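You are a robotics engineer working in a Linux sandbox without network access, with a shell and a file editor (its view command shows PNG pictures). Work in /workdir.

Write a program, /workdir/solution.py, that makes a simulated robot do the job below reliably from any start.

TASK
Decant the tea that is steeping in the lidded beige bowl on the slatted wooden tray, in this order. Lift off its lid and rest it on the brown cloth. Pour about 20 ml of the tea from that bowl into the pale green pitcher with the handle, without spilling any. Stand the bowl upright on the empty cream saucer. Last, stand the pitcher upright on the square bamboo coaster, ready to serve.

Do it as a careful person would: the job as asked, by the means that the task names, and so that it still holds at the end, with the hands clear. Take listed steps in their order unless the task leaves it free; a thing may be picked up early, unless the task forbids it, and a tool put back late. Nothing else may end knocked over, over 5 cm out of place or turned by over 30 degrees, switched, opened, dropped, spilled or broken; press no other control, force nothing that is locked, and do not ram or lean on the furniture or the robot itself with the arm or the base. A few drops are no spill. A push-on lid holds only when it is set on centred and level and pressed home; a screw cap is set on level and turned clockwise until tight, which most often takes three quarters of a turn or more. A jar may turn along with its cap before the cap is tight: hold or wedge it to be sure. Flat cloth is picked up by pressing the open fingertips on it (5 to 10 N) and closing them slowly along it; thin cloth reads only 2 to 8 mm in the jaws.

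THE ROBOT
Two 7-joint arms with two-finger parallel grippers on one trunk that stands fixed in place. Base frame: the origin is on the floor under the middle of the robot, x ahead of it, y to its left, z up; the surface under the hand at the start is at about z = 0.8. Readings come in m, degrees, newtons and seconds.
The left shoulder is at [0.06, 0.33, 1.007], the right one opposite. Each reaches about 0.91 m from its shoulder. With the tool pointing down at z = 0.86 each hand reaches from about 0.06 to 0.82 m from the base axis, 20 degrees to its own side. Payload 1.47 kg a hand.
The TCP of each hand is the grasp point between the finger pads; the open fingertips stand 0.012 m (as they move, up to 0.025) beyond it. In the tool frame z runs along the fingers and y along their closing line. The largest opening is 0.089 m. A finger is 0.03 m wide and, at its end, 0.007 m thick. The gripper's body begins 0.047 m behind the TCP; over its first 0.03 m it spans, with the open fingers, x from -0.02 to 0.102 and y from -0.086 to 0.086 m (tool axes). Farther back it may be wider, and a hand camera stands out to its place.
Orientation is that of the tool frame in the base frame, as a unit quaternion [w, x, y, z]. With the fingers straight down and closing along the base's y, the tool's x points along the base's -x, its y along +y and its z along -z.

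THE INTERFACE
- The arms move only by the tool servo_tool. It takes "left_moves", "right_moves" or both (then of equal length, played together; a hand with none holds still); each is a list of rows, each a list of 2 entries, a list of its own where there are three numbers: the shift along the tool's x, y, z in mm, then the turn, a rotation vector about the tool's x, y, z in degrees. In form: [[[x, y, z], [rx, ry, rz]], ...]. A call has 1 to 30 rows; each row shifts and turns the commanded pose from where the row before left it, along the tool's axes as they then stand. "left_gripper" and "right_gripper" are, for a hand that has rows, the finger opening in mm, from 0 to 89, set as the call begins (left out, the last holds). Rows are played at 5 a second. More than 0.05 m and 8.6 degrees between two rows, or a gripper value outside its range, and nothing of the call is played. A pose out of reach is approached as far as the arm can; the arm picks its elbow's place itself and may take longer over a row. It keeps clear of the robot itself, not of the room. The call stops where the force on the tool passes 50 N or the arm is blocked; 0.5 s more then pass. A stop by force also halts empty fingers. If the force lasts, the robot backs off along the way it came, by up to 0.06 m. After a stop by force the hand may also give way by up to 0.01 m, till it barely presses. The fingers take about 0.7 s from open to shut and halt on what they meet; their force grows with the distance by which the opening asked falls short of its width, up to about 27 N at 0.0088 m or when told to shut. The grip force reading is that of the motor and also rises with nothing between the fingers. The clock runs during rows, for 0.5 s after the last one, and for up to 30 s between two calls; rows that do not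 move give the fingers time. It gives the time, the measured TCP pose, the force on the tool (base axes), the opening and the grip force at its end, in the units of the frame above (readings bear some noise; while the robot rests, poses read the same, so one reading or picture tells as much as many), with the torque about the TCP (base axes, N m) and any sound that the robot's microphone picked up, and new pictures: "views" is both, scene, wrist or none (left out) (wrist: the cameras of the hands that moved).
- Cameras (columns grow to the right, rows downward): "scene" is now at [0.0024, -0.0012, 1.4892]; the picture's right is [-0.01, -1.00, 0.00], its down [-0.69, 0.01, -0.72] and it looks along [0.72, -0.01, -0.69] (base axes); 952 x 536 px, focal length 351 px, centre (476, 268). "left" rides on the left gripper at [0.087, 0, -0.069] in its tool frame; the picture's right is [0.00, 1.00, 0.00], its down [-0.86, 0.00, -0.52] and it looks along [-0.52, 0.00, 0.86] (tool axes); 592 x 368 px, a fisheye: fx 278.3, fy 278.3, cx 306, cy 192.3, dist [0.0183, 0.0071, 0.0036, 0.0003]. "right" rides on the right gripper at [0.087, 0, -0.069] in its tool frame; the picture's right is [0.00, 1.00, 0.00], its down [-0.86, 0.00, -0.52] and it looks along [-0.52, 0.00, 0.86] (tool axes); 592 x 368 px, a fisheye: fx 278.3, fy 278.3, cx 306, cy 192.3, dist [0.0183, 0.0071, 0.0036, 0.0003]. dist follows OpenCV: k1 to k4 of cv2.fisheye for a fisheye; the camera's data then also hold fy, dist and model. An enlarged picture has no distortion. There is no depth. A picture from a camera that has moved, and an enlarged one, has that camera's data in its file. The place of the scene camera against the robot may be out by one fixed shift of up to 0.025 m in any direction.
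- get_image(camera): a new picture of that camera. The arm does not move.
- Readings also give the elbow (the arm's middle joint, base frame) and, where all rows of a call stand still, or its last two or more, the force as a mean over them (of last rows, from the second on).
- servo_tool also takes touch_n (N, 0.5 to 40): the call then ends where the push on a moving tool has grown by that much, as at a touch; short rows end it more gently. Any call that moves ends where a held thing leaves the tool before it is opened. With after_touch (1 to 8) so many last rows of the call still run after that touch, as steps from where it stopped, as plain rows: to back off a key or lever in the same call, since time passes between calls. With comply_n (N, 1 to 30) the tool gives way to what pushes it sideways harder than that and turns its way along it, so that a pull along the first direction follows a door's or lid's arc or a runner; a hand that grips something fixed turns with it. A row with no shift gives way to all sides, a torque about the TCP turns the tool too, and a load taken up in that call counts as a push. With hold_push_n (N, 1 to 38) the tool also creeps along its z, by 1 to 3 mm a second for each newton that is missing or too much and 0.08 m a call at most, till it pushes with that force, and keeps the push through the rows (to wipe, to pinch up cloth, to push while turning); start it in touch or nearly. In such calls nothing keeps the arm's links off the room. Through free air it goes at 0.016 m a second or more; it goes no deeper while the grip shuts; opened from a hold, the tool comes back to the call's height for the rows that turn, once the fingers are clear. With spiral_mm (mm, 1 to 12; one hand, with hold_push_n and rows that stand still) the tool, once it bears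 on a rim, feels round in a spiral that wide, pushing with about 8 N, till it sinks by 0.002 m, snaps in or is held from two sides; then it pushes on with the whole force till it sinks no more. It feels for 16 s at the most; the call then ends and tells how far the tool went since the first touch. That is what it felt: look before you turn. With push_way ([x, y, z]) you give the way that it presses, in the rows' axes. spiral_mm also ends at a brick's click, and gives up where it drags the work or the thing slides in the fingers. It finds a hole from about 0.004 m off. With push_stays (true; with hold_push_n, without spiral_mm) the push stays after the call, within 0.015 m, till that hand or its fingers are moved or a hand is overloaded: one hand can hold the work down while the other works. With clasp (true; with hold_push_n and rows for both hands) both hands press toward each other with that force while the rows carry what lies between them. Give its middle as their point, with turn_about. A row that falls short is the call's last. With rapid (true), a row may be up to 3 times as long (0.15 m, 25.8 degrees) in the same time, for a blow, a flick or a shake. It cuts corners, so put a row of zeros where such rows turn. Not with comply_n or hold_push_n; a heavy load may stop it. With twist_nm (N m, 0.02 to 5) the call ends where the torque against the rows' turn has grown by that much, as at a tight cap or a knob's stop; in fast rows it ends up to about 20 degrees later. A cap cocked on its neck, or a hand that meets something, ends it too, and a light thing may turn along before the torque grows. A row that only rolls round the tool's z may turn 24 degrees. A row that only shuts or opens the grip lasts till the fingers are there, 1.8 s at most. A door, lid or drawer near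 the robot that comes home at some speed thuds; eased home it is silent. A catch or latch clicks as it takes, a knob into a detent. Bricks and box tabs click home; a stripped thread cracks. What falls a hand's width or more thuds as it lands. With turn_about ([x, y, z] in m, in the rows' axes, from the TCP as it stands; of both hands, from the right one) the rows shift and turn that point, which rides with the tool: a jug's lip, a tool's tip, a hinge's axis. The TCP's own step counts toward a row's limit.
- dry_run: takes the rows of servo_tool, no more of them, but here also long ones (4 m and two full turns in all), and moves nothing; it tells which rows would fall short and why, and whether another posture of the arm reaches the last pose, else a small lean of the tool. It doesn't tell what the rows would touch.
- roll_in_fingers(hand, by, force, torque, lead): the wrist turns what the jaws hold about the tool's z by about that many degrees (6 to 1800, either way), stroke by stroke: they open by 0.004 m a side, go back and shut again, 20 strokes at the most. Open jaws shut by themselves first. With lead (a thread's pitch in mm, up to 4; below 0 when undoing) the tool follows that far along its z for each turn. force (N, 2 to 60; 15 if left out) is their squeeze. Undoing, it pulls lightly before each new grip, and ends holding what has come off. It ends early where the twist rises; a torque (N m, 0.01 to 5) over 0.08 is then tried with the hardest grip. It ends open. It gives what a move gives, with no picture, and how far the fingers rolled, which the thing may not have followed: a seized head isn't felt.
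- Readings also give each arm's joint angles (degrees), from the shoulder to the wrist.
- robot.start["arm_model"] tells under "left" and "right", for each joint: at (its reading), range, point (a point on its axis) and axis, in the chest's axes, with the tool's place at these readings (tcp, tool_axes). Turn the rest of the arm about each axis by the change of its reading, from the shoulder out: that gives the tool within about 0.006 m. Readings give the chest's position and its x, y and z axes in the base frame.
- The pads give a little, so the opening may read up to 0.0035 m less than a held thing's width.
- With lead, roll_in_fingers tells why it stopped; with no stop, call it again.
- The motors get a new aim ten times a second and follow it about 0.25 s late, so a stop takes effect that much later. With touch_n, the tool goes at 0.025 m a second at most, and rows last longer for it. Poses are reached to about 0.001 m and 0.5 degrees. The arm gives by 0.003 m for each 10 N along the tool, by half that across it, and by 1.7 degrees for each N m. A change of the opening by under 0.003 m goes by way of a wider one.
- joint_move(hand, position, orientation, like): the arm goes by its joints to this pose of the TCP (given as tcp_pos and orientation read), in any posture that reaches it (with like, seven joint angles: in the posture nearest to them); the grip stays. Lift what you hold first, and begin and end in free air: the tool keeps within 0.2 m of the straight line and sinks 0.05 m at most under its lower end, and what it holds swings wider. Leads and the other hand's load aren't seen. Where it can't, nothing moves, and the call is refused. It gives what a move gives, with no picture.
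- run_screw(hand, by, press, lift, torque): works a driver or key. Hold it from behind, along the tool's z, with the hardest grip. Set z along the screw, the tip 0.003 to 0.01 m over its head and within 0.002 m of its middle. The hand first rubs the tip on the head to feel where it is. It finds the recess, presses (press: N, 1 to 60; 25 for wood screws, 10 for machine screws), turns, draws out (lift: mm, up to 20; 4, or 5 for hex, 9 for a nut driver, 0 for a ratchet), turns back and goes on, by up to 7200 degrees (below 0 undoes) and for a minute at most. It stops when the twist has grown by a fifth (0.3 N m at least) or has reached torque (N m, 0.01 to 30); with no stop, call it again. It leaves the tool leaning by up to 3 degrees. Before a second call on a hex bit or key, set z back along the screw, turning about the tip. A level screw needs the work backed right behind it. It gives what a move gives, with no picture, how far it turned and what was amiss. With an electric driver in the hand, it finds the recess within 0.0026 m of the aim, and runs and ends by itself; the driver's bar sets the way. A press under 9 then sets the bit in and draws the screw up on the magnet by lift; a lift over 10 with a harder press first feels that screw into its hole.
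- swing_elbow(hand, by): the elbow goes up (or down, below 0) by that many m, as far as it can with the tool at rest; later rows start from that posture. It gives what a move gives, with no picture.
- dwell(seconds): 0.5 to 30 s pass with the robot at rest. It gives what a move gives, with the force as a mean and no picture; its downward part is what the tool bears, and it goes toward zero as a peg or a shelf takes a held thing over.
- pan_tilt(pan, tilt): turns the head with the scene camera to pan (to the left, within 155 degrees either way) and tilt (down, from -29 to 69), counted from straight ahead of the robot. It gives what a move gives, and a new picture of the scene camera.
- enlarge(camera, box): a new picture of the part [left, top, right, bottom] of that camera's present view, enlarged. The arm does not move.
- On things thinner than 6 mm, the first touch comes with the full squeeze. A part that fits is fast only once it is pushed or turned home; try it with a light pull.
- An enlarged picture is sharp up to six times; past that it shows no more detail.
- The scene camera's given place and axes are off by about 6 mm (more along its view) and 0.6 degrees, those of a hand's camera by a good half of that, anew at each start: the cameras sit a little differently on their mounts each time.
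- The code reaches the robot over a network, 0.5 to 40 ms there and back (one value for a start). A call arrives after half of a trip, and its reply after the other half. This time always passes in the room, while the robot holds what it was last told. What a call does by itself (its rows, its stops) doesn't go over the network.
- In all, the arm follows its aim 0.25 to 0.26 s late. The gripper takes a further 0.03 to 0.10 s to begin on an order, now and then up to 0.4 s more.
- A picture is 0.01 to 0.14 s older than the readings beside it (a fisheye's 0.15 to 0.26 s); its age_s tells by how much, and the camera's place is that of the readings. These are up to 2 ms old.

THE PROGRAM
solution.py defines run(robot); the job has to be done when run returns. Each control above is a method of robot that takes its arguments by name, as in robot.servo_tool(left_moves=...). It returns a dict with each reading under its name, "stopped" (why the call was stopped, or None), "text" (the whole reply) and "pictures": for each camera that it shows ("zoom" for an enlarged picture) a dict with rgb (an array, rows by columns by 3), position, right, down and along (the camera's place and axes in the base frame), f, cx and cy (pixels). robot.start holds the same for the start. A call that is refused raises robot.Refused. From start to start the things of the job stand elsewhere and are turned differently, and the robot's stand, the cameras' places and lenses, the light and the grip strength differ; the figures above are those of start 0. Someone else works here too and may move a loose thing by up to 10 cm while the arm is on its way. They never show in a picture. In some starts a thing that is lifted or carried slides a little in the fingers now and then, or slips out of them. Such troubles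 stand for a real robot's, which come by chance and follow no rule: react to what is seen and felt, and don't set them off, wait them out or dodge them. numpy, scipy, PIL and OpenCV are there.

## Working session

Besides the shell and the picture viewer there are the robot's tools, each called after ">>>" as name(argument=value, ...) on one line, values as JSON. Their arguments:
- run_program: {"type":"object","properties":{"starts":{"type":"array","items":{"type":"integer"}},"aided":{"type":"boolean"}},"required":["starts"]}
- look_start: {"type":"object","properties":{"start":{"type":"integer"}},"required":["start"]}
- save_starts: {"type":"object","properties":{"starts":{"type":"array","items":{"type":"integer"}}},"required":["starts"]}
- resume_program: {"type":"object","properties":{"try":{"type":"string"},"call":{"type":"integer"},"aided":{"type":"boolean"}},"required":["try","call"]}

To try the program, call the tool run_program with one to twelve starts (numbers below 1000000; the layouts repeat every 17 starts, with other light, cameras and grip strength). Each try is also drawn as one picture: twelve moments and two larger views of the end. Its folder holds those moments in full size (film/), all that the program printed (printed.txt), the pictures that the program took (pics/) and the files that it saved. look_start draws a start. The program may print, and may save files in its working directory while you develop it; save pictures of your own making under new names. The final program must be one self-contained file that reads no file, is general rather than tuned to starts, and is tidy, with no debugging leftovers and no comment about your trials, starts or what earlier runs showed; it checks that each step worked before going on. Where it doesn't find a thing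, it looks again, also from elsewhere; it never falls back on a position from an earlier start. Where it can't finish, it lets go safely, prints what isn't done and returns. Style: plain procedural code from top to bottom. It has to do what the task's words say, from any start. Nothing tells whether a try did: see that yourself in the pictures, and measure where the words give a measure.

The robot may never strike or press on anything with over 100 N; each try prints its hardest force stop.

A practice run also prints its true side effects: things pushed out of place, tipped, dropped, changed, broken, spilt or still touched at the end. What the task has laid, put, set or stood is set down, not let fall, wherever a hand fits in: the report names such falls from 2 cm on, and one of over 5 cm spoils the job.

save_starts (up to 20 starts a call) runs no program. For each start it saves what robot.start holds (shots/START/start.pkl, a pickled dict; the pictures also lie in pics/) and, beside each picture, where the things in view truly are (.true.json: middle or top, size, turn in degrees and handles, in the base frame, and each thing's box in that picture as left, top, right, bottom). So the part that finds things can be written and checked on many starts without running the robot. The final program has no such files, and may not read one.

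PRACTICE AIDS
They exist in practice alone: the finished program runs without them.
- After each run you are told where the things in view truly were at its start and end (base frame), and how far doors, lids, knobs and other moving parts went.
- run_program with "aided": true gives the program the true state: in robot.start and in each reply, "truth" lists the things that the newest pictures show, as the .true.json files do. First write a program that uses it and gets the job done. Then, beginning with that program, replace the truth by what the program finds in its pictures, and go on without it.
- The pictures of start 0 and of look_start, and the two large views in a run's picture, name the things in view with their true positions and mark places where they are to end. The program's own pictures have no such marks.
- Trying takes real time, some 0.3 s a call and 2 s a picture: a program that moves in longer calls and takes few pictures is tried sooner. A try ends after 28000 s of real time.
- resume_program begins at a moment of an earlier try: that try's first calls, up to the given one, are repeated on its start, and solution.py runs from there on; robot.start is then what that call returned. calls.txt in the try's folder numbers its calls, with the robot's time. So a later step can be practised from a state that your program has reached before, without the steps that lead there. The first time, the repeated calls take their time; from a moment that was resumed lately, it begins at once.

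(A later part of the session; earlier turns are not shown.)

>>> run_program(starts=[9,2,6], aided=true)

```text
start 9: the program ran to its end; ended at 383 s after 187 calls; force stops 0; side effects: none; picture: runs/050_start9/film.png
truly, at the start (base frame, m): gaiwan lid middle [0.724, -0.227, 0.909], turned -90.0 degrees; tea cloth middle [0.613, 0.232, 0.803]; gaiwan bowl middle [0.724, -0.227, 0.878], turned -90.0 degrees; tea pitcher middle [0.423, -0.274, 0.837], turned 88.0 degrees; gaiwan saucer middle [0.806, -0.203, 0.857], turned -90.0 degrees; bamboo coaster middle [0.421, -0.574, 0.804], turned -131.0 degrees; third tassel lock tip middle [0.586, -0.226, 0.842], turned to 0.1 degrees (shut -80.0, open 80.0); second tassel lock tip middle [0.587, -0.219, 0.843], turned to 0.1 degrees (shut -80.0, open 80.0); fourth tassel lock tip middle [0.588, -0.234, 0.842], turned to 0.0 degrees (shut -80.0, open 80.0); fifth tassel lock tip middle [0.588, -0.241, 0.84], turned to 0.0 degrees (shut -80.0, open 80.0); first tassel lock tip middle [0.585, -0.211, 0.841], turned to 1.1 degrees (shut -80.0, open 80.0)
truly, at the end (base frame, m): gaiwan lid middle [0.611, 0.232, 0.816], turned -125.0 degrees; tea cloth middle [0.613, 0.232, 0.803]; gaiwan bowl middle [0.726, -0.228, 0.878], turned -89.0 degrees; tea pitcher middle [0.423, -0.274, 0.837], turned 88.0 degrees; gaiwan saucer middle [0.806, -0.203, 0.857], turned -90.0 degrees; bamboo coaster middle [0.421, -0.574, 0.804], turned -131.0 degrees; fifth tassel lock middle [0.618, -0.241, 0.857], turned to -1.1 degrees (shut -80.0, open 80.0); fourth tassel lock middle [0.618, -0.237, 0.858], turned to -1.1 degrees (shut -80.0, open 80.0); third tassel lock middle [0.618, -0.232, 0.858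], turned to -1.1 degrees (shut -80.0, open 80.0); tea scale tare button middle [0.552, 0.465, 0.819], slid to -0.0 (shut 0.0, open 0.002); second tassel lock middle [0.619, -0.228, 0.858], turned to -1.1 degrees (shut -80.0, open 80.0); fifth tassel lock tip middle [0.587, -0.241, 0.841], turned to -0.1 degrees (shut -80.0, open 80.0); fourth tassel lock tip middle [0.588, -0.234, 0.842], turned to -0.1 degrees (shut -80.0, open 80.0); first tassel lock middle [0.619, -0.223, 0.857], turned to -1.0 degrees (shut -80.0, open 80.0); third tassel lock tip middle [0.586, -0.226, 0.842], turned to 0.5 degrees (shut -80.0, open 80.0); tassel middle [0.645, -0.239, 0.858], turned to 0.7 degrees (shut -70.0, open 70.0)
truly, parts that move: third tassel lock tip turns from -80 (shut) to 80 (open) degrees: 0.1 at the start, 0.1 to 0.5 on the way, 0.5 at the end; second tassel lock tip turns from -80 (shut) to 80 (open) degrees: 0.1 at the start, 0.1 to 0.5 on the way, 0.5 at the end; fourth tassel lock tip turns from -80 (shut) to 80 (open) degrees: 0 at the start, -0.1 to 0 on the way, -0.1 at the end; fifth tassel lock tip turns from -80 (shut) to 80 (open) degrees: 0 at the start, -0.1 to 0 on the way, -0.1 at the end; first tassel lock tip turns from -80 (shut) to 80 (open) degrees: 1.1 at the start, 1.1 to 1.9 on the way, 1.9 at the end; tea scale tare button slides from 0 (shut) to 2 (open) mm: -0 at the start, -0 to -0 on the way, -0 at the end; fifth tassel lock turns from -80 (shut) to 80 (open) degrees: -0.1 at the start, -1.1 to -0.1 on the way, -1.1 at the end; third tassel lock turns from -80 (shut) to 80 (open) degrees: -0.1 at the start, -1.1 to -0.1 on the way, -1.1 at the end
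24 DROP 0.210
58 fallen [0.669, -0.092, 0.894] 0 ('tilt 2', [0.0, 1.0, 0.0]) 1.66
117 DROP 0.145
150 fallen [0.684, -0.161, 0.901] 35 ('tilt 38', [0.0, 1.0, 0.0]) 1.50
210 DROP 0.235
242 fallen [0.663, -0.111, 0.879] 32 ('tilt 33', [0.0, 0.0, -4.0]) 0.89
308 DROP 0.100
339 fallen [0.686, -0.171, 0.9] 35 ('tilt 37', [0.0, 2.0, 0.0]) 1.86

start 2: the program ran to its end; ended at 390 s after 188 calls; force stops 0; side effects: none; picture: runs/050_start2/film.png
truly, at the start (base frame, m): gaiwan lid middle [0.674, -0.177, 0.909], turned -90.0 degrees; tea cloth middle [0.563, 0.282, 0.803]; gaiwan bowl middle [0.674, -0.177, 0.878], turned -90.0 degrees; tea pitcher middle [0.258, 0.004, 0.837], turned 138.0 degrees; gaiwan saucer middle [0.756, -0.153, 0.857], turned -90.0 degrees; bamboo coaster middle [0.442, -0.126, 0.804], turned 131.0 degrees; third tassel lock tip middle [0.536, -0.176, 0.842], turned to 0.1 degrees (shut -80.0, open 80.0); second tassel lock tip middle [0.537, -0.169, 0.843], turned to 0.1 degrees (shut -80.0, open 80.0); first tassel lock tip middle [0.535, -0.161, 0.841], turned to 1.1 degrees (shut -80.0, open 80.0); fourth tassel lock tip middle [0.538, -0.184, 0.842], turned to 0.0 degrees (shut -80.0, open 80.0); fifth tassel lock tip middle [0.538, -0.191, 0.84], turned to 0.0 degrees (shut -80.0, open 80.0); third tassel lock middle [0.568, -0.182, 0.858], turned to -0.1 degrees (shut -80.0, open 80.0); fourth tassel lock middle [0.568, -0.187, 0.858], turned to -0.1 degrees (shut -80.0, open 80.0); second tassel lock middle [0.569, -0.178, 0.858], turned to -0.1 degrees (shut -80.0, open 80.0); fifth tassel lock middle [0.568, -0.191, 0.857], turned to -0.1 degrees (shut -80.0, open 80.0); first tassel lock middle [0.569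, -0.173, 0.857], turned to -0.1 degrees (shut -80.0, open 80.0)
truly, at the end (base frame, m): gaiwan lid middle [0.561, 0.28, 0.816], turned 136.0 degrees; tea cloth middle [0.563, 0.282, 0.803]; gaiwan bowl middle [0.676, -0.178, 0.878], turned -90.0 degrees; tea pitcher middle [0.258, 0.004, 0.837], turned 138.0 degrees; gaiwan saucer middle [0.756, -0.153, 0.857], turned -90.0 degrees; bamboo coaster middle [0.442, -0.126, 0.804], turned 131.0 degrees; fifth tassel lock middle [0.568, -0.191, 0.857], turned to -1.2 degrees (shut -80.0, open 80.0); fourth tassel lock middle [0.568, -0.187, 0.858], turned to -1.2 degrees (shut -80.0, open 80.0); third tassel lock middle [0.568, -0.182, 0.858], turned to -1.2 degrees (shut -80.0, open 80.0); tea scale tare button middle [0.502, 0.515, 0.819], slid to -0.0 (shut 0.0, open 0.002); second tassel lock middle [0.569, -0.178, 0.858], turned to -1.1 degrees (shut -80.0, open 80.0); tassel middle [0.595, -0.189, 0.858], turned to 0.7 degrees (shut -70.0, open 70.0); fifth tassel lock tip middle [0.537, -0.191, 0.841], turned to -0.1 degrees (shut -80.0, open 80.0); first tassel lock middle [0.569, -0.173, 0.857], turned to -1.1 degrees (shut -80.0, open 80.0); fourth tassel lock tip middle [0.538, -0.184, 0.842], turned to -0.1 degrees (shut -80.0, open 80.0); tea spoon middle [0.56, 0.43, 0.807], turned -4.0 degrees
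truly, parts that move: third tassel lock tip turns from -80 (shut) to 80 (open) degrees: 0.1 at the start, 0.1 to 0.5 on the way, 0.5 at the end; second tassel lock tip turns from -80 (shut) to 80 (open) degrees: 0.1 at the start, 0.1 to 0.5 on the way, 0.5 at the end; first tassel lock tip turns from -80 (shut) to 80 (open) degrees: 1.1 at the start, 1.1 to 1.8 on the way, 1.8 at the end; fourth tassel lock tip turns from -80 (shut) to 80 (open) degrees: 0 at the start, -0.1 to 0 on the way, -0.1 at the end; fifth tassel lock tip turns from -80 (shut) to 80 (open) degrees: 0 at the start, -0.1 to 0 on the way, -0.1 at the end; third tassel lock turns from -80 (shut) to 80 (open) degrees: -0.1 at the start, -1.2 to -0.1 on the way, -1.2 at the end; fourth tassel lock turns from -80 (shut) to 80 (open) degrees: -0.1 at the start, -1.2 to -0.1 on the way, -1.2 at the end; second tassel lock turns from -80 (shut) to 80 (open) degrees: -0.1 at the start, -1.1 to -0.1 on the way, -1.1 at the end
26 DROP 0.226
60 fallen [0.611, -0.061, 0.879] 32 ('tilt 34', [-1.0, 1.0, 2.0]) 0.86
126 DROP 0.161
159 fallen [0.647, -0.071, 0.881] 36 ('tilt 39', [0.0, -1.0, -2.0]) 1.51
220 DROP 0.267
251 fallen [0.58, 0.027, 0.884] 33 ('tilt 36', [0.0, 0.0, -2.0]) 1.62
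314 DROP 0.108
346 fallen [0.636, -0.125, 0.901] 37 ('tilt 40', [0.0, 0.0, -1.0]) 1.47

start 6: the program ran to its end; ended at 135 s after 70 calls; force stops 0; side effects: gaiwan lid is still touched; picture: runs/050_start6/film.png
truly, at the start (base frame, m): gaiwan lid middle [0.675, -0.076, 0.909], turned -90.0 degrees; tea cloth middle [0.563, 0.382, 0.803]; gaiwan bowl middle [0.674, -0.076, 0.878], turned -90.0 degrees; tea pitcher middle [0.267, -0.052, 0.837], turned -176.0 degrees; gaiwan saucer middle [0.78, -0.053, 0.857], turned -6.0 degrees; bamboo coaster middle [0.272, -0.198, 0.804], turned -57.0 degrees; third tassel lock tip middle [0.536, -0.076, 0.842], turned to 0.1 degrees (shut -80.0, open 80.0); fifth tassel lock tip middle [0.538, -0.091, 0.84], turned to 0.0 degrees (shut -80.0, open 80.0); fourth tassel lock tip middle [0.539, -0.083, 0.842], turned to 0.0 degrees (shut -80.0, open 80.0); second tassel lock tip middle [0.537, -0.069, 0.843], turned to 0.1 degrees (shut -80.0, open 80.0); fourth tassel lock middle [0.568, -0.087, 0.858], turned to -0.1 degrees (shut -80.0, open 80.0); fifth tassel lock middle [0.568, -0.091, 0.857], turned to -0.1 degrees (shut -80.0, open 80.0); first tassel lock tip middle [0.535, -0.061, 0.841], turned to 1.1 degrees (shut -80.0, open 80.0); third tassel lock middle [0.568, -0.082, 0.858], turned to -0.1 degrees (shut -80.0, open 80.0); first tassel lock middle [0.569, -0.073, 0.857], turned to -0.1 degrees (shut -80.0, open 80.0); tassel middle [0.595, -0.089, 0.858], turned to 0.0 degrees (shut -70.0, open 70.0)
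truly, at the end (base frame, m): gaiwan lid middle [0.559, 0.382, 0.869], turned -40.0 degrees; tea cloth middle [0.563, 0.382, 0.803]; gaiwan bowl middle [0.674, -0.076, 0.878], turned -90.0 degrees; tea pitcher middle [0.267, -0.052, 0.837], turned -176.0 degrees; gaiwan saucer middle [0.78, -0.053, 0.857], turned -6.0 degrees; bamboo coaster middle [0.272, -0.198, 0.804], turned -57.0 degrees; tea spoon middle [0.56, 0.53, 0.807], turned -4.0 degrees; tea drawer middle [0.418, 0.4, 0.694], slid to 0.0 (shut 0.0, open 0.32); tea scale tare button middle [0.502, 0.615, 0.819], slid to -0.0 (shut 0.0, open 0.002); green leaf middle [0.681, 0.127, 0.851], turned -90.0 degrees; tea strainer middle [0.77, 0.5, 0.824], turned 5.0 degrees; tea cup middle [0.611, 0.097, 0.866], turned -91.0 degrees; green leaf middle [0.711, 0.136, 0.851], turned -90.0 degrees; tea scale middle [0.588, 0.67, 0.809], turned -90.0 degrees; waste water bowl middle [0.875, 0.365, 0.835], turned -90.0 degrees; clay tea pet middle [0.784, 0.129, 0.895], turned -90.0 degrees
truly, parts that move: third tassel lock tip turns from -80 (shut) to 80 (open) degrees: 0.1 at the start, 0.1 to 0.1 on the way, 0.1 at the end; fifth tassel lock tip turns from -80 (shut) to 80 (open) degrees: 0 at the start, 0 to 0 on the way, 0 at the end; fourth tassel lock tip turns from -80 (shut) to 80 (open) degrees: 0 at the start, 0 to 0 on the way, 0 at the end; second tassel lock tip turns from -80 (shut) to 80 (open) degrees: 0.1 at the start, 0.1 to 0.1 on the way, 0.1 at the end; fourth tassel lock turns from -80 (shut) to 80 (open) degrees: -0.1 at the start, -0.2 to -0.1 on the way, -0.2 at the end; fifth tassel lock turns from -80 (shut) to 80 (open) degrees: -0.1 at the start, -0.1 to -0.1 on the way, -0.1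 at the end; first tassel lock tip turns from -80 (shut) to 80 (open) degrees: 1.1 at the start, 1.1 to 1.1 on the way, 1.1 at the end; third tassel lock turns from -80 (shut) to 80 (open) degrees: -0.1 at the start, -0.2 to -0.1 on the way, -0.2 at the end
26 DROP 0.216
79 fallen [0.628, 0.047, 0.88] 35 ('tilt 36', [0.0, 0.0, -2.0]) 1.12
135 put_back: the right hand fell short of its aim
```

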